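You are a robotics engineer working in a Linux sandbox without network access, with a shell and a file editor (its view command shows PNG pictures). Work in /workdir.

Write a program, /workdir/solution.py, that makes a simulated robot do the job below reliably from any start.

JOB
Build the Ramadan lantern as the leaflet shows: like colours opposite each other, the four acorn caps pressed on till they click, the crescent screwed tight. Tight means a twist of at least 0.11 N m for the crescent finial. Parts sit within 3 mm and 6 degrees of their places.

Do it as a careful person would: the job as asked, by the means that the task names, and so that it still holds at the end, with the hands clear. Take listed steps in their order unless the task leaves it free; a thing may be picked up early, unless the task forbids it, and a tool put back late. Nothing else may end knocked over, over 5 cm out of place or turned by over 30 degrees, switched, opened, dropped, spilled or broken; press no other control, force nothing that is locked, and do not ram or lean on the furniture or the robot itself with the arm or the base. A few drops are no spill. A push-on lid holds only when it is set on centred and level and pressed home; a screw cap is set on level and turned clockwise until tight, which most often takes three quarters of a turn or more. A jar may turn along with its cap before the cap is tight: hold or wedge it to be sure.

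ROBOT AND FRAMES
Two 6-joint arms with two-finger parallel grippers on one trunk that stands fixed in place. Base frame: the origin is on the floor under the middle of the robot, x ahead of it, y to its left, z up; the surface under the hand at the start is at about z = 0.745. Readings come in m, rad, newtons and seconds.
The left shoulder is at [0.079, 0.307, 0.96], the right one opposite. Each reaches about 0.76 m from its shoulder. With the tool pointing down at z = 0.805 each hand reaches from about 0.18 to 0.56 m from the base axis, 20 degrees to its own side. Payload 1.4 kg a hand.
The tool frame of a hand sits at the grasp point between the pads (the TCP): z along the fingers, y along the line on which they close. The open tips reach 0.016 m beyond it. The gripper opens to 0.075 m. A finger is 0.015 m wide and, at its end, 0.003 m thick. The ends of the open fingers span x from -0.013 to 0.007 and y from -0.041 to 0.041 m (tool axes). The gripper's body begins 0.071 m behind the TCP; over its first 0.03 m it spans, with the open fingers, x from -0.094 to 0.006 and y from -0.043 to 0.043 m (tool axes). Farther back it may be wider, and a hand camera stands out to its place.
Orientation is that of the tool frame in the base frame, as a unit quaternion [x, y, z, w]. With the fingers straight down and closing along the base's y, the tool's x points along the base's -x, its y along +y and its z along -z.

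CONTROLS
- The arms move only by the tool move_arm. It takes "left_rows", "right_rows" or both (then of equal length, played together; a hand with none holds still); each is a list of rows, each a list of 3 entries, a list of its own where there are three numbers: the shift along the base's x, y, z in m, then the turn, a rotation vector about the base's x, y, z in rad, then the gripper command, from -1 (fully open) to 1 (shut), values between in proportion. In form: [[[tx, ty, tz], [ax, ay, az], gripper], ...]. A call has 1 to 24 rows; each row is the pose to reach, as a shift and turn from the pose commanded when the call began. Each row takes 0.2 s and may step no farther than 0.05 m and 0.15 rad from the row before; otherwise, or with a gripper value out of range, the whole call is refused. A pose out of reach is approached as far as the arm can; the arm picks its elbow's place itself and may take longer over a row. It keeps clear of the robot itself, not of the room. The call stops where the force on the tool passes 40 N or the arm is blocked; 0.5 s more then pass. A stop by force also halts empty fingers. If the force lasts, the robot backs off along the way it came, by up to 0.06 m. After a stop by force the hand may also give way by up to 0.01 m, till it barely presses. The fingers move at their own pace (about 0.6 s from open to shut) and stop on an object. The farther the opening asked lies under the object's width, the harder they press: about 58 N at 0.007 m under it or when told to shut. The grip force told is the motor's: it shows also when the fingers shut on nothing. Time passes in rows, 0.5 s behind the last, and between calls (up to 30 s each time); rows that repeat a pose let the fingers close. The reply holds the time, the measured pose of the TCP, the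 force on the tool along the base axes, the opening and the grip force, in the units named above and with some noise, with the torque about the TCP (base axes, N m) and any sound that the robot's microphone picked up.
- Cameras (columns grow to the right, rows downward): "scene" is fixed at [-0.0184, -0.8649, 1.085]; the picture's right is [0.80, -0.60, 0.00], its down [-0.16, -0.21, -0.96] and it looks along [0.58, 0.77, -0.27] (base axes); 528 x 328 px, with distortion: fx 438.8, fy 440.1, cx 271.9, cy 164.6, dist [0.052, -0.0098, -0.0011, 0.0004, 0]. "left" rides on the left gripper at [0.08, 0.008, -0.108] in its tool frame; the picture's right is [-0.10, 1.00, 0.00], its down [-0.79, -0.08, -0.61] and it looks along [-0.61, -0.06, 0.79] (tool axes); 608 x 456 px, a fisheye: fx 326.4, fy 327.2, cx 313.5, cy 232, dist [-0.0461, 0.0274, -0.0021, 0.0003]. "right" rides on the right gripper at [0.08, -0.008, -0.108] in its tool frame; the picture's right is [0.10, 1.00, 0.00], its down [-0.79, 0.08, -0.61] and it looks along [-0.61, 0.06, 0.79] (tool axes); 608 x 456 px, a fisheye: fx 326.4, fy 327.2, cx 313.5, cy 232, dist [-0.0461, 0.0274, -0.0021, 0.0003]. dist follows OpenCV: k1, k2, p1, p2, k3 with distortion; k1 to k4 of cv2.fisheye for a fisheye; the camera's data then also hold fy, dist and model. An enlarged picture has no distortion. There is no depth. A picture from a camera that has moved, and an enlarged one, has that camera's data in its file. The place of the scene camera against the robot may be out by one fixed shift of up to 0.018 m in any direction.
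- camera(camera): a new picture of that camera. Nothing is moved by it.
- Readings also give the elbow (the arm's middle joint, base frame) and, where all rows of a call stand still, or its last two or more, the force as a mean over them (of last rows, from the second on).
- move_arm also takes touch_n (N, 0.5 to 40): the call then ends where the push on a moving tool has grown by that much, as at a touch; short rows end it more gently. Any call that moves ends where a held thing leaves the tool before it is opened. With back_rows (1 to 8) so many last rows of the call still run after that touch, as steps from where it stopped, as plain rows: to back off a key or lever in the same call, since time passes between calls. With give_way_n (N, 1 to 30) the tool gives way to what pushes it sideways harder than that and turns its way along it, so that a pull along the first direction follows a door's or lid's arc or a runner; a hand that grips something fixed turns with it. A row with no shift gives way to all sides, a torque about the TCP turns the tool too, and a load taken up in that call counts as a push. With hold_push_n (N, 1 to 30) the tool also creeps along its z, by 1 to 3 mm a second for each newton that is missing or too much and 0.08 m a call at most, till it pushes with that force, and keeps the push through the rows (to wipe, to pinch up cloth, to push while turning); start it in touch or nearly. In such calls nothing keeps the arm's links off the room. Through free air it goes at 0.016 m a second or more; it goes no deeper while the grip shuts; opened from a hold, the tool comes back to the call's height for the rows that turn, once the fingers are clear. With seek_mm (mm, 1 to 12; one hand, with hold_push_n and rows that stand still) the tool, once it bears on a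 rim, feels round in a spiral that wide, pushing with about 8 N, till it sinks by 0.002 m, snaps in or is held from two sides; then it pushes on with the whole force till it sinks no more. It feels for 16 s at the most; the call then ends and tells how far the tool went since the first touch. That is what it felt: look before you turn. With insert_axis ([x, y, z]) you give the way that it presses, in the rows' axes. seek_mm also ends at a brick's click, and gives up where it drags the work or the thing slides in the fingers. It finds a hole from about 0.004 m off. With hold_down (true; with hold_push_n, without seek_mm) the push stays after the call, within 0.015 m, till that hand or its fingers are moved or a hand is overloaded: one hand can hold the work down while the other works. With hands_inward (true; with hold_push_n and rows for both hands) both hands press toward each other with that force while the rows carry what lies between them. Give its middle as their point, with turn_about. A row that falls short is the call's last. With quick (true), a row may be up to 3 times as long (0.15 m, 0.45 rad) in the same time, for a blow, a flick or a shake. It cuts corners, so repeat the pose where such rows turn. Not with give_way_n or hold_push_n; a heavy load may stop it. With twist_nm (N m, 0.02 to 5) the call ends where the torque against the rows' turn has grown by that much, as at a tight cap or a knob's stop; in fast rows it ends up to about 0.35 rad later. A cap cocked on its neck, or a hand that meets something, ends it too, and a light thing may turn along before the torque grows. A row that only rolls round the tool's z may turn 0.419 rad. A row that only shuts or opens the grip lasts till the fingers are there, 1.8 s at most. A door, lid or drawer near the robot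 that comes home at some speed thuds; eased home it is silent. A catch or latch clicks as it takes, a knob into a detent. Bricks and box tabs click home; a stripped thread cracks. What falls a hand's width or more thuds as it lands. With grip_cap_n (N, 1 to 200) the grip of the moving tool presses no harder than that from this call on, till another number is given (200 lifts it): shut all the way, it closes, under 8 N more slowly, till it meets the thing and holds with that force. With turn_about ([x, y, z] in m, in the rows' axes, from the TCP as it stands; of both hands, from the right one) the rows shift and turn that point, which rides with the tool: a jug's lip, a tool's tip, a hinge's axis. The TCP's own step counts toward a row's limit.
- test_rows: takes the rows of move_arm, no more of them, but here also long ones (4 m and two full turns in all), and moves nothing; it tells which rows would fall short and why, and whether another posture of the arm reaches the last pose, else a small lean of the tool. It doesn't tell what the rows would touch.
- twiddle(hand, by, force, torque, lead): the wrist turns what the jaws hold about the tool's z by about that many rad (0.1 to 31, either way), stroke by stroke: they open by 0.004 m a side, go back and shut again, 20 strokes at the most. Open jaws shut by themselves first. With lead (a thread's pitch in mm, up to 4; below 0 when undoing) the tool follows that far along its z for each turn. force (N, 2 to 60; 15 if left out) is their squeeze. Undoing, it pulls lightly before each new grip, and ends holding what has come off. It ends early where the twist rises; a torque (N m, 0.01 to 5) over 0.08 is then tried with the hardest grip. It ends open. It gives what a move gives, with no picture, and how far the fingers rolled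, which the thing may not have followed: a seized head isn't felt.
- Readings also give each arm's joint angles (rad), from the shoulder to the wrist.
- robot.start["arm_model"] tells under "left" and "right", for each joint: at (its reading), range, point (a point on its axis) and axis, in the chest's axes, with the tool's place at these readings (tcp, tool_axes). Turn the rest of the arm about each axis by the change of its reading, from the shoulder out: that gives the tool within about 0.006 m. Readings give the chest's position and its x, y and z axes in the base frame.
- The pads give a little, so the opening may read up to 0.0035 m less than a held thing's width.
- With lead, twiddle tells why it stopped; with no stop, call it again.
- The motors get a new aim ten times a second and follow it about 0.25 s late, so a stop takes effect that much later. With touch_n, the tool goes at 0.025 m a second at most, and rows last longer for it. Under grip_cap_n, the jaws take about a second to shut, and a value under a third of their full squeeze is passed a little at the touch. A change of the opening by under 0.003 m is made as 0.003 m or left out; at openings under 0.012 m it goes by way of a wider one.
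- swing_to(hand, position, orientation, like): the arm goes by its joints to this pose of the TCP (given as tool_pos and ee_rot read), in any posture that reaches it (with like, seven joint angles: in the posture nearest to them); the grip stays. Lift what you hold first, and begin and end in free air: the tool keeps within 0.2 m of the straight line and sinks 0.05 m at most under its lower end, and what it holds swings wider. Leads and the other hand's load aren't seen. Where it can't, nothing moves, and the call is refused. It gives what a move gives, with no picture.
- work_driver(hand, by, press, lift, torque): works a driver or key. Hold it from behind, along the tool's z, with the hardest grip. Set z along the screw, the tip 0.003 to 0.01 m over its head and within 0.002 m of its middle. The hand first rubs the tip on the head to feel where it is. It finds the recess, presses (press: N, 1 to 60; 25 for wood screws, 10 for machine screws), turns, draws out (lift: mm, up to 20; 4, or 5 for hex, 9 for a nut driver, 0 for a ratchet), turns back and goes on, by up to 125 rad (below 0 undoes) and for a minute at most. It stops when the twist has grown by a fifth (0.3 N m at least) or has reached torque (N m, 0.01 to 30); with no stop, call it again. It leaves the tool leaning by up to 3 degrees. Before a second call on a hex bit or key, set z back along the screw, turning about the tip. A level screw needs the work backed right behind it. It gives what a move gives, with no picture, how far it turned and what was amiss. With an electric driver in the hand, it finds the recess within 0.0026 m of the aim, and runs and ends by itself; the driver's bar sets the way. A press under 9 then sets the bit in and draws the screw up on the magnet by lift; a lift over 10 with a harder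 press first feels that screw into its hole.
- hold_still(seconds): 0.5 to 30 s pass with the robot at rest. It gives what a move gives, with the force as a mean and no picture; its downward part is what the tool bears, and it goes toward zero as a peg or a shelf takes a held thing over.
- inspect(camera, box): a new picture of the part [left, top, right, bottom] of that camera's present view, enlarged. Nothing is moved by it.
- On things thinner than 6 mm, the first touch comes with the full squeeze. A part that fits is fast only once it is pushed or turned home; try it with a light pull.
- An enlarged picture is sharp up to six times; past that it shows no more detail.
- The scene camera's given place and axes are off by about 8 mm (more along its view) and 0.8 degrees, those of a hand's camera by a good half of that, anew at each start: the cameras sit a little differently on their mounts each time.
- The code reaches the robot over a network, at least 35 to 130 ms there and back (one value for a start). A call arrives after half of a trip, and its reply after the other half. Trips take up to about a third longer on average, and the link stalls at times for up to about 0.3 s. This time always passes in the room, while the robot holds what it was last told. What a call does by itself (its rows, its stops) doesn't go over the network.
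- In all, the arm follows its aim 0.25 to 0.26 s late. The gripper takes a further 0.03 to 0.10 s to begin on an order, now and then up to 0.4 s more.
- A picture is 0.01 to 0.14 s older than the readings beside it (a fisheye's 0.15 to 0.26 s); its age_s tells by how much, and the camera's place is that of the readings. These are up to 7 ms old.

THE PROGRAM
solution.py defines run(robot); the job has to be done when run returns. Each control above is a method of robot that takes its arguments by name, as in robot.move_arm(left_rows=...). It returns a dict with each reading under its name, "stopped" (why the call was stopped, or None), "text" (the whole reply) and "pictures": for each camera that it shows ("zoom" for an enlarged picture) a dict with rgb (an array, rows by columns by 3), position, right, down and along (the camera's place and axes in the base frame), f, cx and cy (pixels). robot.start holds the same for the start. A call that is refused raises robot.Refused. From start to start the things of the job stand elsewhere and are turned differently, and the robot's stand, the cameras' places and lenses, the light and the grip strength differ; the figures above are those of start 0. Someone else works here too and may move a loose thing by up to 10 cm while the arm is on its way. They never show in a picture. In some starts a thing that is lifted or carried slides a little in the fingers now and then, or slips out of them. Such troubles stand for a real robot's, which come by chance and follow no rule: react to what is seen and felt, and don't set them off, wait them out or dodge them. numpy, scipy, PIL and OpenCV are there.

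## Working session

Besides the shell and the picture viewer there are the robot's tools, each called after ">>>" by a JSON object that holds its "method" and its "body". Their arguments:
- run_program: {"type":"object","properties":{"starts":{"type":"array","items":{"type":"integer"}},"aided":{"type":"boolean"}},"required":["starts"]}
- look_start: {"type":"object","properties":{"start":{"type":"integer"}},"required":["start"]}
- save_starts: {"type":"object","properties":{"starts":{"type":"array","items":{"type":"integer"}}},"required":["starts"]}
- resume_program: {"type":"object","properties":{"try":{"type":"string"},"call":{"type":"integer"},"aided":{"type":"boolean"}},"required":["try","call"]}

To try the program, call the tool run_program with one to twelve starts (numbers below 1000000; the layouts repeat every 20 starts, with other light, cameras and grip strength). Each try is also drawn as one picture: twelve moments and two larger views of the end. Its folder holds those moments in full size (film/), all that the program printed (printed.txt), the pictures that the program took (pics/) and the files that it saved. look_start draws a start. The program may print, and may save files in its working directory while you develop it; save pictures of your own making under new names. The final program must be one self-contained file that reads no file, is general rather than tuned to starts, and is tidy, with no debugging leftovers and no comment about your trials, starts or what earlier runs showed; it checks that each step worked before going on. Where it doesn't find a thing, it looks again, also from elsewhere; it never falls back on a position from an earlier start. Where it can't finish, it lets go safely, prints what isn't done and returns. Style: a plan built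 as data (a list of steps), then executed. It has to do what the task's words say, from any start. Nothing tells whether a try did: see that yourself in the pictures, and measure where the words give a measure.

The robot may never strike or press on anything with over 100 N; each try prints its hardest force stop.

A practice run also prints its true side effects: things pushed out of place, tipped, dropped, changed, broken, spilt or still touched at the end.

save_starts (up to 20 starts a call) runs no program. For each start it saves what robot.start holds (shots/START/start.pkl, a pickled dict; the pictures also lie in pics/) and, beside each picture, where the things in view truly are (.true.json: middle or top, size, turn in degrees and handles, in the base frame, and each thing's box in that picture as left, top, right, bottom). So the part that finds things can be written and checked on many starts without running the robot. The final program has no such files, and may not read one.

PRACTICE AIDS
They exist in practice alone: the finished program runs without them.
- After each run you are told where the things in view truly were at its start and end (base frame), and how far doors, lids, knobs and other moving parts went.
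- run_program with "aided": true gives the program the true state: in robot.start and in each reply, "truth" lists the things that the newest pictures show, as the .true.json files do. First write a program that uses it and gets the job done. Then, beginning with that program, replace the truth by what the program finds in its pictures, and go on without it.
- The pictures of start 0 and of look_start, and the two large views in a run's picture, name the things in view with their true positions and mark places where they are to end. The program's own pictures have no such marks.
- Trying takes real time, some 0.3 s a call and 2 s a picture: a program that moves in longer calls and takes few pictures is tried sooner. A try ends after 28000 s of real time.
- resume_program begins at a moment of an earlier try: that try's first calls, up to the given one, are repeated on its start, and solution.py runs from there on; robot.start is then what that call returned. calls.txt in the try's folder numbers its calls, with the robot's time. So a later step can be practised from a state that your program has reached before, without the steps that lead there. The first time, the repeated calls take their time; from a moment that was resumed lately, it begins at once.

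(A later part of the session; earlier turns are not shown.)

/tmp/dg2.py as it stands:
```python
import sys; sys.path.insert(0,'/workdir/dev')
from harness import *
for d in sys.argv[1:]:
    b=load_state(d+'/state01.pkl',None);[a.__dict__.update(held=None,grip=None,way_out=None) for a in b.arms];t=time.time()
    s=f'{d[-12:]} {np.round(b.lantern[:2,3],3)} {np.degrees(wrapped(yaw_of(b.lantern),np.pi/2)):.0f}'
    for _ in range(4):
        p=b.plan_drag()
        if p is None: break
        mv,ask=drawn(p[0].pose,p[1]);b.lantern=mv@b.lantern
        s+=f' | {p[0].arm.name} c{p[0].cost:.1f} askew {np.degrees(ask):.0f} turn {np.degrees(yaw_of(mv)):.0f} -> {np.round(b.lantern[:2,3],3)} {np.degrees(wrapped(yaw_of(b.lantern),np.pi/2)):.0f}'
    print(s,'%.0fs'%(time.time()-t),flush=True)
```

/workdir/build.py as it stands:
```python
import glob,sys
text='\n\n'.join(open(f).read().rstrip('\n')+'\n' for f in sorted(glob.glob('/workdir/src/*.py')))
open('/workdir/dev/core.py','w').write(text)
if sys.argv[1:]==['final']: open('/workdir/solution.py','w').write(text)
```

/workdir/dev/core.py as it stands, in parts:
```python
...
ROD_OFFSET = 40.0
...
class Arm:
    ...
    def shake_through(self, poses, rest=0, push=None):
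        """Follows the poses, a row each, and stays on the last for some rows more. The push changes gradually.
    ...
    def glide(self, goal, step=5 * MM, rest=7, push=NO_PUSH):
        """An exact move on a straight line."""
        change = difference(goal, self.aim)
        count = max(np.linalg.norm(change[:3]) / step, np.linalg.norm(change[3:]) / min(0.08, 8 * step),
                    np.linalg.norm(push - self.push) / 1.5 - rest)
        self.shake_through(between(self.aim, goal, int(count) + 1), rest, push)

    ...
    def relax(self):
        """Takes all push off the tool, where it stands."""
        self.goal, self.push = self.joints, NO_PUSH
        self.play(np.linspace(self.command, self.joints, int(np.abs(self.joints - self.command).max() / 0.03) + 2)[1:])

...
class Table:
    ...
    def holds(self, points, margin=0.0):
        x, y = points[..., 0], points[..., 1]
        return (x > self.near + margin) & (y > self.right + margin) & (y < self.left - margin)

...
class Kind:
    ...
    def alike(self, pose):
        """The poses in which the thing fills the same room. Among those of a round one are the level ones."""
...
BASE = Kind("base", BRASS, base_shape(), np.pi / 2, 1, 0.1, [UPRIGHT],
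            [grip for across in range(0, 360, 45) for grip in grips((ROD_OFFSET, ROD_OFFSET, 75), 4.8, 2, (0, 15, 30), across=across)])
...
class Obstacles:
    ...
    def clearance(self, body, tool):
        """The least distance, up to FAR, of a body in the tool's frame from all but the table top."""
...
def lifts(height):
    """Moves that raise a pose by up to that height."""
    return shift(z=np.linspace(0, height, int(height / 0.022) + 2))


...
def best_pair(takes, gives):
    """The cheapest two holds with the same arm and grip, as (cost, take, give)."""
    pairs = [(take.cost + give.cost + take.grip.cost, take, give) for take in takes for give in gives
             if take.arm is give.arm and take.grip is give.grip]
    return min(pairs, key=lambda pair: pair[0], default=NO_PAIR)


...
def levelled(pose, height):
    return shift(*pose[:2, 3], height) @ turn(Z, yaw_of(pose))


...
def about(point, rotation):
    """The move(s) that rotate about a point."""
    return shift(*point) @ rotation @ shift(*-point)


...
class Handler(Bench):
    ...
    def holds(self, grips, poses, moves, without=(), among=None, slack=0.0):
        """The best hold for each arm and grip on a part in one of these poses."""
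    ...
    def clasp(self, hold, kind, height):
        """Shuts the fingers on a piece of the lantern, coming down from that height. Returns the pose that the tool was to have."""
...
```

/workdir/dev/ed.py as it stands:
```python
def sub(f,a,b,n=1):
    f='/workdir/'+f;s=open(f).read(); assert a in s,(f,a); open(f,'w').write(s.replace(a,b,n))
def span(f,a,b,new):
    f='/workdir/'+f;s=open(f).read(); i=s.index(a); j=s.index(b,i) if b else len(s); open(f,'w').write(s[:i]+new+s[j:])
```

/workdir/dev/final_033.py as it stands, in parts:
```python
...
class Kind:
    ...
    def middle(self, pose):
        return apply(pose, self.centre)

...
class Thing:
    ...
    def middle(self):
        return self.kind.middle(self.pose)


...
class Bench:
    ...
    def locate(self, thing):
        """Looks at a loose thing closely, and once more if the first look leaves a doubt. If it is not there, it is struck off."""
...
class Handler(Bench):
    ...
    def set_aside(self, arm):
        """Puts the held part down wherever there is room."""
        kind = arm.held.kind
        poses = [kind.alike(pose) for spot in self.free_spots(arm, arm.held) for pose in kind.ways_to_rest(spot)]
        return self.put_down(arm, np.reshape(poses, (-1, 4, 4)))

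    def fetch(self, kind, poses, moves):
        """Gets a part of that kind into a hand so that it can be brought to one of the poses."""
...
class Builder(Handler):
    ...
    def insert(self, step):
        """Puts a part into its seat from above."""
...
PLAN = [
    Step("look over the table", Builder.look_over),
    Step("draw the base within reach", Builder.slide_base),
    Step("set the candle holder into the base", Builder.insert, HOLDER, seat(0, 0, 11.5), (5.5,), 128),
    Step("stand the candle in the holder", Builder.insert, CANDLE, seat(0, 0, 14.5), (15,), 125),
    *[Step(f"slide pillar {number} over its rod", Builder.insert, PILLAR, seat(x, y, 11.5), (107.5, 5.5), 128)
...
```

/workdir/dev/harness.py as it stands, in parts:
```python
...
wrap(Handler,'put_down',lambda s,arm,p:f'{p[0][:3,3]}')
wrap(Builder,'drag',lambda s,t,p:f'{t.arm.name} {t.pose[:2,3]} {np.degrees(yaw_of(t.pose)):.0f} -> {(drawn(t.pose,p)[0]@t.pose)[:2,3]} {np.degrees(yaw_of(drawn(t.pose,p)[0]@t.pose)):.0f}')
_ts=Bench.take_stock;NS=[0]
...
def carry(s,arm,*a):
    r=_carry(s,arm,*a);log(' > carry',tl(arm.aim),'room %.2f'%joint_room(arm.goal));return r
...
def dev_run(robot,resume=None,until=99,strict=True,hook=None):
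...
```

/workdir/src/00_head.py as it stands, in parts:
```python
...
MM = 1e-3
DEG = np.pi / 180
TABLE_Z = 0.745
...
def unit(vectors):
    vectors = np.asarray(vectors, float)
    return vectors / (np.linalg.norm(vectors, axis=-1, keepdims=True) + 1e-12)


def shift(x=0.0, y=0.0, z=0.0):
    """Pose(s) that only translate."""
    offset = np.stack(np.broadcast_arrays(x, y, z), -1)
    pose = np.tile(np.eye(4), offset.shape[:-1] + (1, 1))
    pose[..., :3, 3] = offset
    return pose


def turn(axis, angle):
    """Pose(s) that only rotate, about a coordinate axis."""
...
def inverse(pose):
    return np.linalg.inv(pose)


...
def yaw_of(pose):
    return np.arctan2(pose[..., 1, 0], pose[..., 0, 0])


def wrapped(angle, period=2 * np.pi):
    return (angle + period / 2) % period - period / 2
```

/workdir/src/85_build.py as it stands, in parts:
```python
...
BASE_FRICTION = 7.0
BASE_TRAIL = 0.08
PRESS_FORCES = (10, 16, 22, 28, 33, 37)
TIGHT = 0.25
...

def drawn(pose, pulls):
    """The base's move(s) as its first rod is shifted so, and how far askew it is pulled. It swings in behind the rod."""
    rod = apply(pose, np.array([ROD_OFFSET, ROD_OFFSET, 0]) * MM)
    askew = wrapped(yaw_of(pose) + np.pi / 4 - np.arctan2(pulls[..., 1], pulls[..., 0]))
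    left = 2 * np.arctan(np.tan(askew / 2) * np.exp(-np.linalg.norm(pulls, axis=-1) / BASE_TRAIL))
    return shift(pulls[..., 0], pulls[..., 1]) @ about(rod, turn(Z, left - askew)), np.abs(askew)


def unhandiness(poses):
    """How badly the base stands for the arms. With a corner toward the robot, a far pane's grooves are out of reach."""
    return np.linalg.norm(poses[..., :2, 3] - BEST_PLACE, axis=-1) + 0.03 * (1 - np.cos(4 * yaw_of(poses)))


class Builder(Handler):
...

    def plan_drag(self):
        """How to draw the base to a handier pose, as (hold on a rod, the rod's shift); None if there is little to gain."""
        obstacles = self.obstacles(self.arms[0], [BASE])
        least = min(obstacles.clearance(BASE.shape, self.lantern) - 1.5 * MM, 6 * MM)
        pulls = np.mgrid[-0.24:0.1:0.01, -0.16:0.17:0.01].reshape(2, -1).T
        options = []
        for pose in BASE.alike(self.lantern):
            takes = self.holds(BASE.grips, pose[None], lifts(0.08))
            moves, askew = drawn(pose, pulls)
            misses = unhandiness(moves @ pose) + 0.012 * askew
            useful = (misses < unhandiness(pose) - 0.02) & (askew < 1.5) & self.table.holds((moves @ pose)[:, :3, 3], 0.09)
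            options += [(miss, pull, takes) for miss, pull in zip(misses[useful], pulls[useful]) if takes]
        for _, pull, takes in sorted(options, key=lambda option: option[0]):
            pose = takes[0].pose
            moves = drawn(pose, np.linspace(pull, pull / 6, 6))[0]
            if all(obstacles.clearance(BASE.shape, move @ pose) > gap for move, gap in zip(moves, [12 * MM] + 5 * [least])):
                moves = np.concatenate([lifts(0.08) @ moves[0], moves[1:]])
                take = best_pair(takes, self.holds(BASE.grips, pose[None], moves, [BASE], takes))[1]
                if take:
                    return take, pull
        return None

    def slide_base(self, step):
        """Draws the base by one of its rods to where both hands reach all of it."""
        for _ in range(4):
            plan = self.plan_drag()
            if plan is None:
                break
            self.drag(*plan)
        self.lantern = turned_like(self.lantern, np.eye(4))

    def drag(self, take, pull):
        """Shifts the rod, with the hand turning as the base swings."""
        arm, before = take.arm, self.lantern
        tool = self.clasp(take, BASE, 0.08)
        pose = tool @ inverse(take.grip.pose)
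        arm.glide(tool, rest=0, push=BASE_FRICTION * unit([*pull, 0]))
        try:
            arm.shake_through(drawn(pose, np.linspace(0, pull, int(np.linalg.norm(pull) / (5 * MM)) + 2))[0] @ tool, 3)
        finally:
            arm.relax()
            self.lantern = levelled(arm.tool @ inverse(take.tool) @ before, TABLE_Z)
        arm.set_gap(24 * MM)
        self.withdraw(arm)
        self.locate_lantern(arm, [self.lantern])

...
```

```bash
cd /workdir && export OMP_NUM_THREADS=1 OPENBLAS_NUM_THREADS=1 && cat > /tmp/e4.py <<'EOF'
from ed import *
B='src/85_build.py'
sub(B,'BASE_TRAIL = 0.08\n','')
span(B,'def drawn(pose, pulls):','def unhandiness','''def rod_of(poses):
    """Where the first rod of the base stands."""
    return (poses @ shift(ROD_OFFSET * MM, ROD_OFFSET * MM))[..., :3, 3]


def drawn(pose, end, count):
    """The moves that take the base evenly to the end pose, with its first rod going straight."""
    shares = np.arange(1, count + 1) / count
    turns = about(rod_of(pose), turn(Z, shares * wrapped(yaw_of(end) - yaw_of(pose))))
    return shift(*np.outer(rod_of(end) - rod_of(pose), shares)) @ turns


''')
span(B,'    def plan_drag(self):','    def slide_base','''    def plan_drag(self):
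        """How to draw the base to a handier pose, as (hold on a rod, the base's end pose); None if there is little to gain.

        The rod should lead, since the base tends to swing in behind it.
        """
        obstacles = self.obstacles(self.arms[0], [BASE])
        least = min(obstacles.clearance(BASE.shape, self.lantern) - 1.5 * MM, 6 * MM)
        x, y, yaw = np.mgrid[0.3:0.55:0.01, -0.12:0.15:0.01, 0:360:15].reshape(3, -1)
        ends = shift(x, y, TABLE_Z) @ turn(Z, yaw * DEG)
        ends = ends[(unhandiness(ends) < unhandiness(self.lantern) - 0.02) & self.table.holds(ends[:, :3, 3], 0.09)]
        options = []
        for pose in BASE.alike(self.lantern):
            takes = self.holds(BASE.grips, pose[None], lifts(0.08))
            pulls, spins = rod_of(ends) - rod_of(pose), wrapped(yaw_of(ends) - yaw_of(pose))
            askew = np.abs(wrapped(yaw_of(pose) + spins / 2 + np.pi / 4 - np.arctan2(pulls[:, 1], pulls[:, 0])))
            misses = unhandiness(ends) + 0.02 * askew + 0.01 * np.abs(spins)
            easy = (askew < 1.1) & (np.abs(spins) < np.minimum(1.2, 12 * np.linalg.norm(pulls, axis=1)))
            options += [(miss, end, takes) for miss, end in zip(misses[easy], ends[easy]) if takes]
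        for _, end, takes in sorted(options, key=lambda option: option[0]):
            pose = takes[0].pose
            moves = drawn(pose, end, 6)[::-1]
            if all(obstacles.clearance(BASE.shape, move @ pose) > gap for move, gap in zip(moves, [12 * MM] + 5 * [least])):
                moves = np.concatenate([lifts(0.08) @ moves[0], moves[1:]])
                take = best_pair(takes, self.holds(BASE.grips, pose[None], moves, [BASE], takes))[1]
                if take:
                    return take, end
        return None

''')
span(B,'    def drag(self, take, pull):','        finally:\n            arm.relax()','''    def drag(self, take, end):
        arm, before = take.arm, self.lantern
        tool = self.clasp(take, BASE, 0.08)
        pose = tool @ inverse(take.grip.pose)
        pull = rod_of(end) - rod_of(pose)
        arm.glide(tool, rest=0, push=BASE_FRICTION * unit(pull))
        try:
            arm.shake_through(drawn(pose, levelled(end, pose[2, 3]), int(np.linalg.norm(pull) / (5 * MM)) + 1) @ tool, 3)
''')
sub('dev/harness.py',"{(drawn(t.pose,p)[0]@t.pose)[:2,3]} {np.degrees(yaw_of(drawn(t.pose,p)[0]@t.pose)):.0f}","{p[:2,3]} {np.degrees(yaw_of(p)):.0f}")
sub('/tmp/dg2.py',"mv,ask=drawn(p[0].pose,p[1]);","mv=p[1]@inverse(p[0].pose);pl=rod_of(p[1])-rod_of(p[0].pose);ask=wrapped(yaw_of(p[0].pose)+np.pi/4-np.arctan2(pl[1],pl[0]));")
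EOF
PYTHONPATH=dev python3 /tmp/e4.py && python3 build.py && (python3 /tmp/dg2.py runs/031_start?? > /tmp/r1.txt 2>&1 & python3 /tmp/dg2.py runs/030_start{21,22,24,26,27,28,29,32}b > /tmp/r2.txt 2>&1; wait); cat /tmp/r1.txt /tmp/r2.txt | cut -c1-230
```

```text
/031_start23 [ 0.396 -0.066] -7 | left c0.7 askew 7 turn 4 -> [ 0.339 -0.003] -2 1s
/031_start25 [ 0.459 -0.094] -10 | right c0.7 askew 23 turn 18 -> [ 0.362 -0.012] 8 1s
/031_start30 [0.521 0.101] 13 | left c0.7 askew 69 turn 65 -> [0.34  0.021] -12 1s
/031_start31 [0.499 0.121] 22 | left c0.7 askew 53 turn 46 -> [0.359 0.085] -23 | left c0.7 askew 68 turn 23 -> [0.346 0.064] 1 1s
/031_start33 [0.403 0.11 ] -4 | left c0.7 askew 15 turn 5 -> [0.379 0.083] 2 1s
/031_start34 [0.424 0.099] -1 | left c0.7 askew 1 turn 1 -> [0.353 0.03 ] -0 1s
/031_start35 [ 0.421 -0.013] 5 | left c0.7 askew 4 turn 3 -> [0.353 0.039] 8 1s
/031_start36 [0.436 0.076] -4 | left c0.7 askew 12 turn -9 -> [0.352 0.019] -13 1s
/031_start37 [0.468 0.106] 19 | left c0.7 askew 78 turn 66 -> [0.36  0.037] -5 1s
/031_start38 [ 0.482 -0.107] 23 | right c0.7 askew 20 turn -17 -> [ 0.363 -0.021] 6 1s
/031_start39 [0.446 0.158] 8 | left c0.7 askew 11 turn -9 -> [0.342 0.052] -1 1s
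/031_start40 [ 0.436 -0.079] -23 | right c0.7 askew 82 turn -64 -> [ 0.356 -0.019] 3 1s
030_start21b [0.453 0.008] 16 | left c0.7 askew 0 turn 0 -> [0.363 0.058] 16 | right c0.7 askew 16 turn -7 -> [0.339 0.025] 9 1s
030_start22b [0.472 0.112] 26 | left c0.8 askew 49 turn -23 -> [0.441 0.081] 3 1s
030_start24b [0.442 0.05 ] -18 | right c0.7 askew 25 turn 13 -> [0.394 0.011] -5 | left c0.7 askew 13 turn 6 -> [0.359 0.045] 1 | right c0.7 askew 1 turn -0 -> [0.339 0.025] 1 2s
030_start26b [0.409 0.03 ] 24 | right c0.7 askew 53 turn -30 -> [ 0.363 -0.008] -6 | left c0.7 askew 5 turn -2 -> [0.341 0.021] -8 1s
030_start27b [ 0.385 -0.04 ] -13 | left c0.7 askew 8 turn 5 -> [0.339 0.023] -8 1s
030_start28b [0.42  0.009] -13 | left c0.7 askew 32 turn 13 -> [0.391 0.037] -0 | right c0.7 askew 8 turn -4 -> [0.353 0.004] -4 1s
030_start29b [0.439 0.112] 31 | left c0.7 askew 74 turn 62 -> [0.341 0.028] 4 1s
030_start32b [ 0.428 -0.011] -20 | right c0.8 askew 76 turn -58 -> [0.344 0.035] 12 1sTraceback (most recent call last):
  File "/tmp/e4.py", line 56, in <module>
    sub('/tmp/dg2.py',"mv,ask=drawn(p[0].pose,p[1]);","mv=p[1]@inverse(p[0].pose);pl=rod_of(p[1])-rod_of(p[0].pose);ask=wrapped(yaw_of(p[0].pose)+np.pi/4-np.arctan2(pl[1],pl[0]));")
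    ~~~^^^^^^^^^^^^^^^^^^^^^^^^^^^^^^^^^^^^^^^^^^^^^^^^^^^^^^^^^^^^^^^^^^^^^^^^^^^^^^^^^^^^^^^^^^^^^^^^^^^^^^^^^^^^^^^^^^^^^^^^^^^^^^^^^^^^^^^^^^^^^^^^^^^^^^^^^^^^^^^^^^^^^^^^^^^^^^
  File "/workdir/dev/ed.py", line 2, in sub
    f='/workdir/'+f;s=open(f).read(); assert a in s,(f,a); open(f,'w').write(s.replace(a,b,n))
                      ~~~~^^^
FileNotFoundError: [Errno 2] No such file or directory: '/workdir//tmp/dg2.py'
```

```bash
cd /workdir && export OMP_NUM_THREADS=1 OPENBLAS_NUM_THREADS=1 && sed -i 's/mv,ask=drawn(p\[0\].pose,p\[1\]);/mv=p[1]@inverse(p[0].pose);pl=rod_of(p[1])-rod_of(p[0].pose);ask=wrapped(yaw_of(p[0].pose)+np.pi\/4-np.arctan2(pl[1],pl[0]));/' /tmp/dg2.py && python3 build.py && (python3 /tmp/dg2.py runs/031_start?? > /tmp/r1.txt 2>&1 & python3 /tmp/dg2.py runs/030_start{21,22,24,26,27,28,29,32}b > /tmp/r2.txt 2>&1; wait); cat /tmp/r1.txt /tmp/r2.txt | cut -c1-200
```

```text
/031_start23 [ 0.396 -0.066] -7 | left c0.7 askew -6 turn 7 -> [0.34 0.  ] 0 1s
/031_start25 [ 0.459 -0.094] -10 | right c0.7 askew -24 turn 10 -> [ 0.34 -0.01] 0 1s
/031_start30 [0.521 0.101] 13 | left c0.9 askew 38 turn -13 -> [0.34 0.02] 0 1s
/031_start31 [0.499 0.121] 22 | left c0.7 askew 53 turn -22 -> [0.35 0.07] 0 1s
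/031_start33 [0.403 0.11 ] -4 | left c0.7 askew 17 turn 4 -> [0.35 0.09] 0 1s
/031_start34 [0.424 0.099] -1 | left c0.7 askew 4 turn 1 -> [0.34 0.03] 0 1s
/031_start35 [ 0.421 -0.013] 5 | left c0.7 askew -14 turn -5 -> [0.34 0.02] 0 1s
/031_start36 [0.436 0.076] -4 | left c0.7 askew 9 turn 4 -> [0.34 0.02] 0 1s
/031_start37 [0.468 0.106] 19 | left c0.7 askew 41 turn -19 -> [0.33 0.03] 0 1s
/031_start38 [ 0.482 -0.107] 23 | right c0.7 askew 17 turn -23 -> [ 0.34 -0.02] 0 1s
/031_start39 [0.446 0.158] 8 | left c0.7 askew 10 turn -8 -> [0.34 0.05] 0 1s
/031_start40 [ 0.436 -0.079] -23 | right c0.8 askew -46 turn 23 -> [ 0.34 -0.02] 0 1s
030_start21b [0.453 0.008] 16 | left c0.7 askew -16 turn -16 -> [0.34 0.02] 0 1s
030_start22b [0.472 0.112] 26 | left c0.7 askew -24 turn -26 -> [0.34 0.08] 0 1s
030_start24b [0.442 0.05 ] -18 | left c0.7 askew 1 turn 18 -> [0.34 0.02] 0 1s
030_start26b [0.409 0.03 ] 24 | left c0.7 askew -11 turn -24 -> [0.34 0.02] 0 1s
030_start27b [ 0.385 -0.04 ] -13 | left c0.7 askew -15 turn 13 -> [0.34 0.02] 0 1s
030_start28b [0.42  0.009] -13 | right c0.7 askew 32 turn 13 -> [0.34 0.02] 0 1s
030_start29b [0.439 0.112] 31 | left c0.7 askew 48 turn -31 -> [0.34 0.03] 0 1s
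030_start32b [ 0.428 -0.011] -20 | left c0.7 askew -55 turn 20 -> [0.34 0.02] 0 1s
```

```bash
cd /workdir && cat > dev/exp_drag.py <<'EOF'
from harness import *
def run(robot):
    b=dev_run(robot,until=2,strict=False)
    print('lantern',np.round(b.lantern[:2,3],3),round(np.degrees(yaw_of(b.lantern))))
    step=PLAN[8 if int(b.lantern[0,3]*1e4)%2 else 10]
    try:
        b.fetch(step.kind,b.lantern@step.kind.alike(step.seat),lifts(step.clear*MM))
        arm=b.holder;o=arm.origin
        b.carry(arm,b.lantern@step.kind.alike(step.seat),lifts(step.clear*MM),step.clear*MM);arm.way_out=None
        t=b.set_aside(arm);b.locate(t);print('put back',np.round((t.middle-step.kind.middle(o))*1e3,1))
    except Trouble as e: print('pane:',e)
EOF
cat > solution.py <<'EOF'
import sys; sys.path.insert(0,'/workdir/dev')
from exp_drag import run
EOF
```

```text
(no output)
```

>>> {"method": "run_program", "body": {"starts": [30,31,37,40,29,32,22,45], "aided": false}}

```text
start 30: the program ran to its end; ended at 315 s after 141 calls; force stops 0; side effects: fanous pane1 is still touched; picture: runs/034_start30/film.png
truly, at the start (base frame, m): brass lantern base middle [0.526, 0.111, 0.805], turned -75.0 degrees; grooved pillar middle [0.394, 0.273, 0.797], turned -93.0 degrees; grooved pillar middle [0.458, 0.269, 0.797], turned -93.0 degrees; grooved pillar middle [0.522, 0.265, 0.797], turned -93.0 degrees; grooved pillar middle [0.585, 0.262, 0.797], turned -93.0 degrees; red glass pane middle [0.441, 0.47, 0.794], turned -93.0 degrees; green glass pane middle [0.435, 0.365, 0.794], turned -93.0 degrees; green glass pane middle [0.561, 0.464, 0.794], turned -93.0 degrees; red glass pane middle [0.555, 0.359, 0.794], turned -93.0 degrees; candle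 holder middle [0.383, -0.125, 0.759], turned -174.0 degrees; battery candle middle [0.378, -0.269, 0.781], turned 49.0 degrees; lantern top plate middle [0.533, -0.169, 0.758], turned -92.0 degrees; lantern dome middle [0.577, -0.285, 0.786], turned -115.0 degrees; acorn cap middle [0.433, -0.34, 0.757], turned 146.0 degrees; acorn cap middle [0.488, -0.34, 0.757], turned -95.0 degrees; acorn cap middle [0.665, -0.2, 0.752], turned 31.0 degrees
truly, at the end (base frame, m): brass lantern base middle [0.362, 0.025, 0.805], turned -93.0 degrees; grooved pillar middle [0.394, 0.273, 0.797], turned -93.0 degrees; grooved pillar middle [0.458, 0.269, 0.797], turned -93.0 degrees; grooved pillar middle [0.522, 0.265, 0.797], turned -93.0 degrees; grooved pillar middle [0.586, 0.262, 0.797], turned -93.0 degrees; red glass pane middle [0.441, 0.47, 0.794], turned -93.0 degrees; green glass pane middle [0.434, 0.363, 0.81], turned -93.0 degrees; green glass pane middle [0.561, 0.464, 0.794], turned -93.0 degrees; red glass pane middle [0.555, 0.359, 0.794], turned -93.0 degrees; candle holder middle [0.383, -0.125, 0.759], turned -174.0 degrees; battery candle middle [0.378, -0.269, 0.781], turned 49.0 degrees; lantern top plate middle [0.533, -0.169, 0.758], turned -92.0 degrees; lantern dome middle [0.577, -0.285, 0.786], turned -115.0 degrees; acorn cap middle [0.433, -0.34, 0.757], turned 146.0 degrees; acorn cap middle [0.488, -0.34, 0.757], turned -95.0 degrees; acorn cap middle [0.665, -0.2, 0.752], turned 31.0 degrees
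done
lantern [0.354 0.017] -4
pane: the green pane does not go in

start 31: the program ran to its end; ended at 267 s after 130 calls; force stops 0; side effects: none; picture: runs/034_start31/film.png
truly, at the start (base frame, m): brass lantern base middle [0.503, 0.124, 0.805], turned -68.0 degrees; grooved pillar middle [0.4, 0.305, 0.797], turned -88.0 degrees; grooved pillar middle [0.464, 0.307, 0.797], turned -88.0 degrees; grooved pillar middle [0.528, 0.309, 0.797], turned -88.0 degrees; grooved pillar middle [0.592, 0.31, 0.797], turned -88.0 degrees; red glass pane middle [0.43, 0.506, 0.794], turned -88.0 degrees; green glass pane middle [0.433, 0.401, 0.794], turned -88.0 degrees; green glass pane middle [0.55, 0.509, 0.794], turned -88.0 degrees; red glass pane middle [0.553, 0.404, 0.794], turned -88.0 degrees; candle holder middle [0.397, -0.045, 0.759], turned 26.0 degrees; battery candle middle [0.46, -0.1, 0.781], turned 15.0 degrees; lantern top plate middle [0.559, -0.075, 0.758], turned -4.0 degrees; lantern dome middle [0.603, -0.251, 0.786], turned 30.0 degrees; acorn cap middle [0.445, -0.303, 0.757], turned 20.0 degrees; acorn cap middle [0.489, -0.24, 0.757], turned 117.0 degrees; acorn cap middle [0.398, -0.18, 0.757], turned -11.0 degrees
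truly, at the end (base frame, m): brass lantern base middle [0.373, 0.062, 0.805], turned -99.0 degrees; grooved pillar middle [0.4, 0.305, 0.797], turned -88.0 degrees; grooved pillar middle [0.464, 0.307, 0.797], turned -88.0 degrees; grooved pillar middle [0.528, 0.309, 0.797], turned -88.0 degrees; grooved pillar middle [0.592, 0.31, 0.797], turned -88.0 degrees; red glass pane middle [0.43, 0.504, 0.794], turned -88.0 degrees; green glass pane middle [0.433, 0.401, 0.794], turned -88.0 degrees; green glass pane middle [0.55, 0.509, 0.794], turned -88.0 degrees; red glass pane middle [0.553, 0.404, 0.794], turned -88.0 degrees; candle holder middle [0.397, -0.045, 0.759], turned 26.0 degrees; battery candle middle [0.46, -0.101, 0.781], turned 15.0 degrees; lantern top plate middle [0.559, -0.075, 0.758], turned -4.0 degrees; lantern dome middle [0.603, -0.251, 0.786], turned 30.0 degrees; acorn cap middle [0.445, -0.303, 0.757], turned 20.0 degrees; acorn cap middle [0.489, -0.24, 0.757], turned 117.0 degrees; acorn cap middle [0.398, -0.18, 0.757], turned -11.0 degrees
done
lantern [0.371 0.063] -10
put back [ 1.4 -0.7  1.8]

start 37: the program ran to its end; ended at 345 s after 166 calls; force stops 0; side effects: none; picture: runs/034_start37/film.png
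truly, at the start (base frame, m): brass lantern base middle [0.473, 0.092, 0.805], turned -73.0 degrees; grooved pillar middle [0.349, 0.257, 0.797], turned -90.0 degrees; grooved pillar middle [0.413, 0.257, 0.797], turned -90.0 degrees; grooved pillar middle [0.477, 0.257, 0.797], turned -90.0 degrees; grooved pillar middle [0.541, 0.257, 0.797], turned -90.0 degrees; red glass pane middle [0.385, 0.457, 0.794], turned -90.0 degrees; green glass pane middle [0.385, 0.352, 0.794], turned -90.0 degrees; green glass pane middle [0.505, 0.457, 0.794], turned -90.0 degrees; red glass pane middle [0.505, 0.352, 0.794], turned -90.0 degrees; candle holder middle [0.33, -0.256, 0.759], turned 99.0 degrees; battery candle middle [0.611, -0.272, 0.776], turned 72.0 degrees; lantern top plate middle [0.475, -0.154, 0.758], turned -92.0 degrees; lantern dome middle [0.484, -0.256, 0.786], turned -5.0 degrees; acorn cap middle [0.599, -0.318, 0.752], turned 13.0 degrees; acorn cap middle [0.416, -0.335, 0.757], turned -59.0 degrees; acorn cap middle [0.391, -0.234, 0.757], turned -172.0 degrees
truly, at the end (base frame, m): brass lantern base middle [0.345, 0.034, 0.805], turned -97.0 degrees; grooved pillar middle [0.349, 0.257, 0.797], turned -90.0 degrees; grooved pillar middle [0.413, 0.257, 0.797], turned -90.0 degrees; grooved pillar middle [0.477, 0.257, 0.797], turned -90.0 degrees; grooved pillar middle [0.541, 0.257, 0.797], turned -90.0 degrees; red glass pane middle [0.385, 0.457, 0.794], turned -90.0 degrees; green glass pane middle [0.385, 0.352, 0.794], turned -90.0 degrees; green glass pane middle [0.505, 0.457, 0.794], turned -90.0 degrees; red glass pane middle [0.505, 0.352, 0.794], turned -90.0 degrees; candle holder middle [0.329, -0.266, 0.759], turned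 100.0 degrees; battery candle middle [0.611, -0.272, 0.776], turned 72.0 degrees; lantern top plate middle [0.472, -0.161, 0.758], turned -91.0 degrees; lantern dome middle [0.483, -0.263, 0.786], turned -4.0 degrees; acorn cap middle [0.599, -0.318, 0.752], turned 13.0 degrees; acorn cap middle [0.419, -0.343, 0.757], turned 30.0 degrees; acorn cap middle [0.389, -0.242, 0.757], turned 102.0 degrees
done
lantern [0.342 0.043] -5
put back [0.9 0.5 0.3]

start 40: the program ran to its end; ended at 312 s after 144 calls; force stops 0; side effects: none; picture: runs/034_start40/film.png
truly, at the start (base frame, m): brass lantern base middle [0.446, -0.078, 0.805], turned -113.0 degrees; grooved pillar middle [0.349, 0.107, 0.797], turned -90.0 degrees; grooved pillar middle [0.413, 0.107, 0.797], turned -90.0 degrees; grooved pillar middle [0.477, 0.107, 0.797], turned -90.0 degrees; grooved pillar middle [0.541, 0.107, 0.797], turned -90.0 degrees; red glass pane middle [0.385, 0.307, 0.794], turned -90.0 degrees; green glass pane middle [0.385, 0.202, 0.794], turned -90.0 degrees; green glass pane middle [0.505, 0.307, 0.794], turned -90.0 degrees; red glass pane middle [0.505, 0.202, 0.794], turned -90.0 degrees; candle holder middle [0.436, -0.394, 0.759], turned 167.0 degrees; battery candle middle [0.374, -0.35, 0.781], turned 69.0 degrees; lantern top plate middle [0.487, -0.303, 0.758], turned -90.0 degrees; lantern dome middle [0.541, -0.486, 0.786], turned -128.0 degrees; acorn cap middle [0.313, -0.367, 0.757], turned 33.0 degrees; acorn cap middle [0.354, -0.397, 0.757], turned 136.0 degrees; acorn cap middle [0.611, -0.35, 0.752], turned 13.0 degrees
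truly, at the end (base frame, m): brass lantern base middle [0.347, -0.025, 0.805], turned -85.0 degrees; grooved pillar middle [0.349, 0.108, 0.797], turned -90.0 degrees; grooved pillar middle [0.413, 0.108, 0.797], turned -90.0 degrees; grooved pillar middle [0.477, 0.108, 0.797], turned -90.0 degrees; grooved pillar middle [0.541, 0.108, 0.797], turned -90.0 degrees; red glass pane middle [0.383, 0.307, 0.795], turned -90.0 degrees; green glass pane middle [0.385, 0.203, 0.794], turned -90.0 degrees; green glass pane middle [0.505, 0.308, 0.794], turned -90.0 degrees; red glass pane middle [0.505, 0.203, 0.794], turned -90.0 degrees; candle holder middle [0.436, -0.394, 0.759], turned 167.0 degrees; battery candle middle [0.374, -0.35, 0.781], turned 69.0 degrees; lantern top plate middle [0.487, -0.303, 0.758], turned -90.0 degrees; lantern dome middle [0.541, -0.486, 0.786], turned -128.0 degrees; acorn cap middle [0.313, -0.367, 0.757], turned 33.0 degrees; acorn cap middle [0.354, -0.397, 0.757], turned 136.0 degrees; acorn cap middle [0.611, -0.35, 0.752], turned 13.0 degrees
done
lantern [ 0.338 -0.026] 5
put back [-3.2 -3.6 -0.1]

start 29: the program ran to its end; ended at 422 s after 183 calls; force stops 0; side effects: none; picture: runs/034_start29/film.png
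truly, at the start (base frame, m): brass lantern base middle [0.446, 0.106, 0.805], turned -60.0 degrees; grooved pillar middle [0.291, 0.266, 0.797], turned -93.0 degrees; grooved pillar middle [0.355, 0.263, 0.797], turned -93.0 degrees; grooved pillar middle [0.419, 0.26, 0.797], turned -93.0 degrees; grooved pillar middle [0.483, 0.257, 0.797], turned -93.0 degrees; red glass pane middle [0.337, 0.464, 0.794], turned -93.0 degrees; green glass pane middle [0.332, 0.359, 0.794], turned -93.0 degrees; green glass pane middle [0.457, 0.458, 0.794], turned -93.0 degrees; red glass pane middle [0.451, 0.353, 0.794], turned -93.0 degrees; candle holder middle [0.31, -0.113, 0.759], turned -90.0 degrees; battery candle middle [0.347, -0.183, 0.781], turned 122.0 degrees; lantern top plate middle [0.445, -0.143, 0.758], turned -90.0 degrees; lantern dome middle [0.496, -0.278, 0.786], turned -90.0 degrees; acorn cap middle [0.285, -0.201, 0.757], turned -24.0 degrees; acorn cap middle [0.581, -0.305, 0.752], turned -62.0 degrees; acorn cap middle [0.269, -0.101, 0.757], turned 133.0 degrees
truly, at the end (base frame, m): brass lantern base middle [0.366, 0.017, 0.805], turned -101.0 degrees; grooved pillar middle [0.291, 0.266, 0.797], turned -93.0 degrees; grooved pillar middle [0.355, 0.263, 0.797], turned -93.0 degrees; grooved pillar middle [0.419, 0.26, 0.797], turned -93.0 degrees; grooved pillar middle [0.483, 0.257, 0.797], turned -93.0 degrees; red glass pane middle [0.337, 0.464, 0.794], turned -93.0 degrees; green glass pane middle [0.332, 0.358, 0.794], turned -92.0 degrees; green glass pane middle [0.457, 0.458, 0.794], turned -93.0 degrees; red glass pane middle [0.452, 0.353, 0.794], turned -93.0 degrees; candle holder middle [0.31, -0.113, 0.759], turned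 -90.0 degrees; battery candle middle [0.347, -0.183, 0.781], turned 122.0 degrees; lantern top plate middle [0.445, -0.143, 0.758], turned -90.0 degrees; lantern dome middle [0.496, -0.278, 0.786], turned -90.0 degrees; acorn cap middle [0.285, -0.201, 0.757], turned -24.0 degrees; acorn cap middle [0.581, -0.305, 0.752], turned -62.0 degrees; acorn cap middle [0.269, -0.101, 0.757], turned 133.0 degrees
done
lantern [0.36  0.021] -10
put back [ 1.1 -2.6 -0.1]

start 32: the program ran to its end; ended at 504 s after 225 calls; force stops 0; side effects: none; picture: runs/034_start32/film.png
truly, at the start (base frame, m): brass lantern base middle [0.431, -0.008, 0.805], turned -110.0 degrees; grooved pillar middle [0.353, 0.223, 0.797], turned -91.0 degrees; grooved pillar middle [0.417, 0.222, 0.797], turned -91.0 degrees; grooved pillar middle [0.481, 0.22, 0.797], turned -91.0 degrees; grooved pillar middle [0.545, 0.219, 0.797], turned -91.0 degrees; red glass pane middle [0.394, 0.422, 0.794], turned -91.0 degrees; green glass pane middle [0.392, 0.318, 0.794], turned -91.0 degrees; green glass pane middle [0.514, 0.42, 0.794], turned -91.0 degrees; red glass pane middle [0.511, 0.315, 0.794], turned -91.0 degrees; candle holder middle [0.325, -0.153, 0.759], turned 107.0 degrees; battery candle middle [0.365, -0.245, 0.781], turned 18.0 degrees; lantern top plate middle [0.476, -0.224, 0.758], turned 30.0 degrees; lantern dome middle [0.528, -0.343, 0.786], turned 6.0 degrees; acorn cap middle [0.473, -0.328, 0.757], turned 26.0 degrees; acorn cap middle [0.325, -0.288, 0.757], turned -170.0 degrees; acorn cap middle [0.365, -0.341, 0.757], turned -76.0 degrees
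truly, at the end (base frame, m): brass lantern base middle [0.344, 0.021, 0.805], turned -81.0 degrees; grooved pillar middle [0.353, 0.223, 0.797], turned -91.0 degrees; grooved pillar middle [0.417, 0.222, 0.797], turned -91.0 degrees; grooved pillar middle [0.481, 0.22, 0.797], turned -91.0 degrees; grooved pillar middle [0.545, 0.219, 0.797], turned -91.0 degrees; red glass pane middle [0.394, 0.422, 0.794], turned -91.0 degrees; green glass pane middle [0.392, 0.318, 0.794], turned -91.0 degrees; green glass pane middle [0.514, 0.42, 0.794], turned -91.0 degrees; red glass pane middle [0.511, 0.312, 0.794], turned -92.0 degrees; candle holder middle [0.325, -0.153, 0.759], turned 107.0 degrees; battery candle middle [0.365, -0.245, 0.781], turned 18.0 degrees; lantern top plate middle [0.476, -0.224, 0.758], turned 30.0 degrees; lantern dome middle [0.528, -0.343, 0.786], turned 6.0 degrees; acorn cap middle [0.473, -0.328, 0.757], turned 26.0 degrees; acorn cap middle [0.325, -0.288, 0.757], turned -170.0 degrees; acorn cap middle [0.365, -0.341, 0.757], turned -76.0 degrees
While trying to draw the base within reach: the lantern is not where it was
done
lantern [0.342 0.02 ] 9
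put back [ 0.2 -1.2 -0.5]

start 22: the program ran to its end; ended at 242 s after 119 calls; force stops 0; side effects: none; picture: runs/034_start22/film.png
truly, at the start (base frame, m): brass lantern base middle [0.485, 0.102, 0.805], turned -65.0 degrees; grooved pillar middle [0.391, 0.317, 0.797], turned -93.0 degrees; grooved pillar middle [0.455, 0.314, 0.797], turned -93.0 degrees; grooved pillar middle [0.518, 0.31, 0.797], turned -93.0 degrees; grooved pillar middle [0.582, 0.307, 0.797], turned -93.0 degrees; red glass pane middle [0.438, 0.515, 0.794], turned -93.0 degrees; green glass pane middle [0.432, 0.41, 0.794], turned -93.0 degrees; green glass pane middle [0.557, 0.508, 0.794], turned -93.0 degrees; red glass pane middle [0.552, 0.404, 0.794], turned -93.0 degrees; candle holder middle [0.439, -0.145, 0.759], turned -31.0 degrees; battery candle middle [0.372, -0.166, 0.781], turned -64.0 degrees; lantern top plate middle [0.545, -0.093, 0.758], turned -90.0 degrees; lantern dome middle [0.565, -0.208, 0.786], turned -90.0 degrees; acorn cap middle [0.595, -0.284, 0.757], turned 121.0 degrees; acorn cap middle [0.451, -0.085, 0.757], turned 121.0 degrees; acorn cap middle [0.37, -0.302, 0.757], turned -115.0 degrees
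truly, at the end (base frame, m): brass lantern base middle [0.362, 0.075, 0.805], turned -88.0 degrees; grooved pillar middle [0.391, 0.317, 0.797], turned -93.0 degrees; grooved pillar middle [0.455, 0.314, 0.797], turned -93.0 degrees; grooved pillar middle [0.518, 0.31, 0.797], turned -93.0 degrees; grooved pillar middle [0.582, 0.307, 0.797], turned -93.0 degrees; red glass pane middle [0.438, 0.515, 0.794], turned -93.0 degrees; green glass pane middle [0.432, 0.41, 0.794], turned -93.0 degrees; green glass pane middle [0.557, 0.508, 0.794], turned -93.0 degrees; red glass pane middle [0.552, 0.404, 0.794], turned -93.0 degrees; candle holder middle [0.439, -0.145, 0.759], turned -31.0 degrees; battery candle middle [0.372, -0.166, 0.781], turned -64.0 degrees; lantern top plate middle [0.545, -0.093, 0.758], turned -90.0 degrees; lantern dome middle [0.565, -0.208, 0.786], turned -90.0 degrees; acorn cap middle [0.595, -0.284, 0.757], turned 121.0 degrees; acorn cap middle [0.451, -0.085, 0.757], turned 121.0 degrees; acorn cap middle [0.37, -0.302, 0.757], turned -115.0 degrees
done
lantern [0.351 0.081] 3
pane: the red pane is not where it was

start 45: the program ran to its end; ended at 261 s after 128 calls; force stops 0; side effects: none; picture: runs/034_start45/film.png
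truly, at the start (base frame, m): brass lantern base middle [0.454, -0.094, 0.805], turned -100.0 degrees; grooved pillar middle [0.357, 0.119, 0.797], turned -91.0 degrees; grooved pillar middle [0.421, 0.118, 0.797], turned -91.0 degrees; grooved pillar middle [0.485, 0.117, 0.797], turned -91.0 degrees; grooved pillar middle [0.549, 0.116, 0.797], turned -91.0 degrees; red glass pane middle [0.397, 0.318, 0.794], turned -91.0 degrees; green glass pane middle [0.395, 0.213, 0.794], turned -91.0 degrees; green glass pane middle [0.517, 0.316, 0.794], turned -91.0 degrees; red glass pane middle [0.515, 0.211, 0.794], turned -91.0 degrees; candle holder middle [0.351, -0.267, 0.759], turned -86.0 degrees; battery candle middle [0.382, -0.351, 0.781], turned -41.0 degrees; lantern top plate middle [0.487, -0.287, 0.758], turned -86.0 degrees; lantern dome middle [0.516, -0.4, 0.786], turned -86.0 degrees; acorn cap middle [0.437, -0.368, 0.757], turned 127.0 degrees; acorn cap middle [0.385, -0.414, 0.757], turned -155.0 degrees; acorn cap middle [0.331, -0.472, 0.757], turned 11.0 degrees
truly, at the end (base frame, m): brass lantern base middle [0.344, -0.005, 0.805], turned -91.0 degrees; grooved pillar middle [0.357, 0.119, 0.797], turned -91.0 degrees; grooved pillar middle [0.421, 0.118, 0.797], turned -91.0 degrees; grooved pillar middle [0.485, 0.117, 0.797], turned -91.0 degrees; grooved pillar middle [0.549, 0.116, 0.797], turned -91.0 degrees; red glass pane middle [0.398, 0.319, 0.795], turned -91.0 degrees; green glass pane middle [0.395, 0.213, 0.794], turned -91.0 degrees; green glass pane middle [0.517, 0.316, 0.794], turned -91.0 degrees; red glass pane middle [0.515, 0.211, 0.794], turned -91.0 degrees; candle holder middle [0.351, -0.267, 0.759], turned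 -86.0 degrees; battery candle middle [0.382, -0.351, 0.781], turned -41.0 degrees; lantern top plate middle [0.487, -0.287, 0.758], turned -86.0 degrees; lantern dome middle [0.516, -0.4, 0.786], turned -86.0 degrees; acorn cap middle [0.385, -0.414, 0.757], turned -155.0 degrees; acorn cap middle [0.331, -0.472, 0.757], turned 11.0 degrees; acorn cap middle [0.567, -0.451, 0.757], turned -8.0 degrees
done
lantern [ 0.35  -0.004] -1
put back [1.5 0.2 1.1]
```

```bash
cd /workdir && for s in 37 29 32 30 40; do echo == $s; grep -E "> drag|examine lantern|SAID|   drag  |  ! |clasp base" runs/034_start$s/log.txt | cut -c1-150; done; echo == 22; grep -E "pane" runs/034_start22/log.txt | cut -c1-150 | tail -4
```

```text
== 37
 147.7  > drag left [0.469 0.105] -161 -> [0.34 0.03] 180
 147.7  > clasp base left tilt 0 head 64 cost 0.75 yaw 180 z 0.0
 184.7      drag        n6  off [-0.6, -2.6, 0.3, -0.4, 0.3, 0.1] z 76.1 F [4.7, 2.2, 0.2] w 4.4  
 193.0      drag        n36 off [16.8, 11.2, -3.6, 2.7, -3.3, 1.8] z 72.3 F [9.5, 4.5, 0.4] w 4.8  
 202.1  > drag left [0.378 0.032] 156 -> [0.33 0.03] 180
 202.1  > clasp base left tilt 0 head 21 cost 0.69 yaw 180 z 0.0
 217.9      drag        n6  off [-1.6, -2.6, 0.4, -0.7, 0.6, -0.3] z 77.3 F [6.1, 2.6, 0.3] w 4.4  
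 220.9      drag        n12 off [20.2, 7.7, 1.5, 1.3, -3.6, 1.9] z 78.2 F [10.5, 5.6, -0.2] w 4.8  
 228.7  > drag left [0.367 0.028] 159 -> [0.32 0.03] 180
 228.7  > clasp base left tilt 0 head 24 cost 0.68 yaw 180 z 0.0
 254.7      drag        n6  off [-1.2, -2.2, -1.3, -0.7, 0.3, -0.0] z 75.6 F [6.4, 1.2, -0.7] w 4.4  
 257.7      drag        n12 off [19.3, 7.3, -0.2, 1.4, -3.8, 1.8] z 76.7 F [10.4, 2.4, 0.0] w 4.4  
 265.4  > drag left [0.356 0.025] 68 -> [0.34 0.04] 90
 265.4  > clasp base left tilt 0 head 23 cost 0.67 yaw 90 z 0.0
 285.8      drag        n6  off [-0.2, -1.3, -0.5, -0.6, 0.1, 0.0] z 76.4 F [6.8, -2.3, 0.6] w 4.4  
 288.6      drag        n11 off [6.6, 2.7, -1.0, 0.4, -1.3, 0.1] z 76.0 F [7.4, 0.0, 0.3] w 4.4  
== 29
 155.2  > drag left [0.439 0.112] -149 -> [0.34 0.02] 180
 155.2  > clasp base left tilt 0 head 76 cost 0.72 yaw 180 z 0.0
 199.4      drag        n6  off [-1.7, -2.0, 0.1, -0.5, 0.2, -0.1] z 77.1 F [3.8, 3.7, -0.5] w 4.6  
 207.5      drag        n34 off [10.9, 8.4, -7.9, 2.0, -2.2, 1.2] z 69.0 F [2.4, 8.1, -2.3] w 4.6  
 216.6  > drag left [0.368 0.028] 167 -> [0.34 0.02] 180
 216.6  > clasp base left tilt 0 head 32 cost 0.68 yaw 180 z 0.0
 237.8      drag        n6  off [-2.0, -1.5, 0.7, -0.3, 0.4, -0.2] z 78.3 F [0.0, 7.9, -0.6] w 4.6  
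 240.4      drag        n10 off [14.0, 8.1, 1.5, 0.8, -1.9, 1.5] z 78.9 F [9.7, 7.7, 0.0] w 4.6  
 248.6  > drag left [0.365 0.024] 169 -> [0.34 0.02] 180
 248.6  > clasp base left tilt 0 head 34 cost 0.68 yaw 180 z 0.0
 264.9      drag        n6  off [-2.4, -1.3, 0.0, -0.3, 0.4, -0.1] z 77.4 F [2.0, 6.7, -2.1] w 4.6  
 267.3      drag        n9  off [11.4, 6.1, 0.6, 0.8, -1.4, 1.1] z 77.9 F [5.8, 10.6, -0.3] w 4.6  
 275.2  > drag left [0.362 0.021] 169 -> [0.34 0.02] 180
 275.2  > clasp base left tilt 0 head 34 cost 0.68 yaw 180 z 0.0
 295.8      drag        n6  off [-2.7, -1.7, 0.3, -0.3, 0.5, -0.2] z 77.6 F [5.4, 3.7, 0.2] w 4.6  
 298.1      drag        n8  off [10.1, 4.7, 0.5, 0.3, -1.1, 1.1] z 77.6 F [6.0, 7.0, 0.2] w 4.6  
== 32
 155.5  > drag right [ 0.428 -0.01 ] 160 -> [0.34 0.02] 180
 155.5  > clasp base right tilt 0 head -65 cost 0.69 yaw 90 z 0.0
 194.0      drag        n6  off [-1.0, 1.9, 0.3, 0.4, 0.1, 0.1] z 77.1 F [7.3, -0.1, -0.1] w 4.7  
 198.7      drag        n20 off [12.8, -3.3, -0.4, -0.4, -1.8, -1.9] z 76.5 F [12.9, -1.0, 1.5] w 4.7  
 207.5  > drag left [ 0.37 -0.01] 63 -> [0.34 0.02] 90
 207.5  > clasp base left tilt 0 head -117 cost 0.69 yaw -0 z 0.0
 228.9      drag        n6  off [-1.4, 0.1, 0.6, 0.2, 0.3, 0.1] z 77.9 F [2.6, 0.7, 0.3] w 4.6  
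 232.8      drag        n16 off [1.3, 4.6, -0.6, 0.8, 0.1, 0.1] z 76.7 F [7.4, -1.0, 0.0] w 4.6  
 247.7 SAID While trying to draw the base within reach: the lantern is not where it was
 327.6  > drag right [0.276 0.052] -88 -> [0.34 0.02] -90
 327.6  > clasp base right tilt 0 head 137 cost 0.73 yaw 180 z 0.0
 358.2      drag        n6  off [0.4, -2.3, 0.5, -0.5, -0.2, -0.2] z 77.7 F [-5.3, 2.3, 0.1] w 4.7  
 362.7      drag        n19 off [-10.6, 8.9, -3.0, 1.9, 2.2, 0.5] z 74.3 F [-8.8, 2.5, -1.1] w 4.7  
 370.8  > drag right [0.316 0.023] -74 -> [0.35 0.02] -90
 370.8  > clasp base right tilt 0 head -29 cost 0.78 yaw 180 z 0.0
 396.8      drag        n6  off [0.8, -1.7, -2.2, -0.4, -0.3, 0.0] z 74.6 F [-1.3, 4.7, 0.4] w 4.6  
 399.4      drag        n10 off [-11.1, 5.5, -3.0, 0.7, 1.5, 1.7] z 73.8 F [-11.1, 1.3, -2.6] w 4.7  
 409.5  > drag left [0.327 0.015] 18 -> [0.34 0.03] 0
 409.5  > clasp base left tilt 15 head 18 cost 0.85 yaw -90 z 0.0
 434.3      drag        n6  off [-0.7, 1.3, -2.0, 0.4, -0.0, 0.2] z 74.7 F [-3.8, -2.4, 0.4] w 4.6  
 437.0      drag        n10 off [-5.0, -2.3, -2.5, 0.1, 0.4, -0.7] z 74.2 F [-8.2, -1.0, -0.1] w 4.6  
== 30
 146.6  > drag left [0.52 0.1 ] -167 -> [0.34 0.02] 180
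 146.6  > clasp base left tilt 15 head -32 cost 0.89 yaw 180 z 0.0
 188.2      drag        n6  off [-2.0, -1.0, -0.7, -0.1, 0.5, -0.3] z 76.0 F [1.4, 3.1, 0.2] w 4.8  
 198.4      drag        n45 off [6.8, 1.7, -3.5, -0.3, -0.6, 0.9] z 73.3 F [6.2, 5.4, -0.4] w 4.8  
== 40
 153.5  > drag right [ 0.437 -0.078] 67 -> [ 0.34 -0.02] 90
 153.5  > clasp base right tilt 0 head 112 cost 0.79 yaw 0 z 0.0
 188.9      drag        n6  off [-1.4, 1.4, 0.1, 0.3, 0.3, -0.1] z 77.4 F [3.8, -4.3, 0.8] w 4.6  
 196.0      drag        n29 off [12.9, -8.9, -3.3, -1.3, -1.7, -1.2] z 73.9 F [11.1, -3.1, -0.2] w 4.6  
 205.5  > drag left [ 0.371 -0.018] 111 -> [ 0.33 -0.02] 90
 205.5  > clasp base left tilt 0 head -114 cost 0.68 yaw 0 z 0.0
 230.3      drag        n6  off [-1.6, 0.1, -0.5, 0.2, 0.3, -0.0] z 76.7 F [5.0, -3.2, 1.0] w 4.6  
 233.2      drag        n11 off [2.1, -7.8, -0.4, -1.7, -0.0, -0.2] z 76.7 F [7.1, -5.8, 0.6] w 4.6  
== 22
 147.1  stock [0.472 0.112] [('plate', 536, -83), ('dome', 559, -197), ('pane', 539, 415), ('pane', 423, 557), ('pane', 543, 521), ('pane', 413, 419),
 233.4    fit005 examine pane q0.25 n173 s1.8 [-0.2, -55.0, 1.5, -47.4, 93.5, 92.4] 
 241.5    fit006 examine pane q0.40 n111 s1.0 [-4.8, -3.1, -0.1, 0.0, -0.1, 56.9] 
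```

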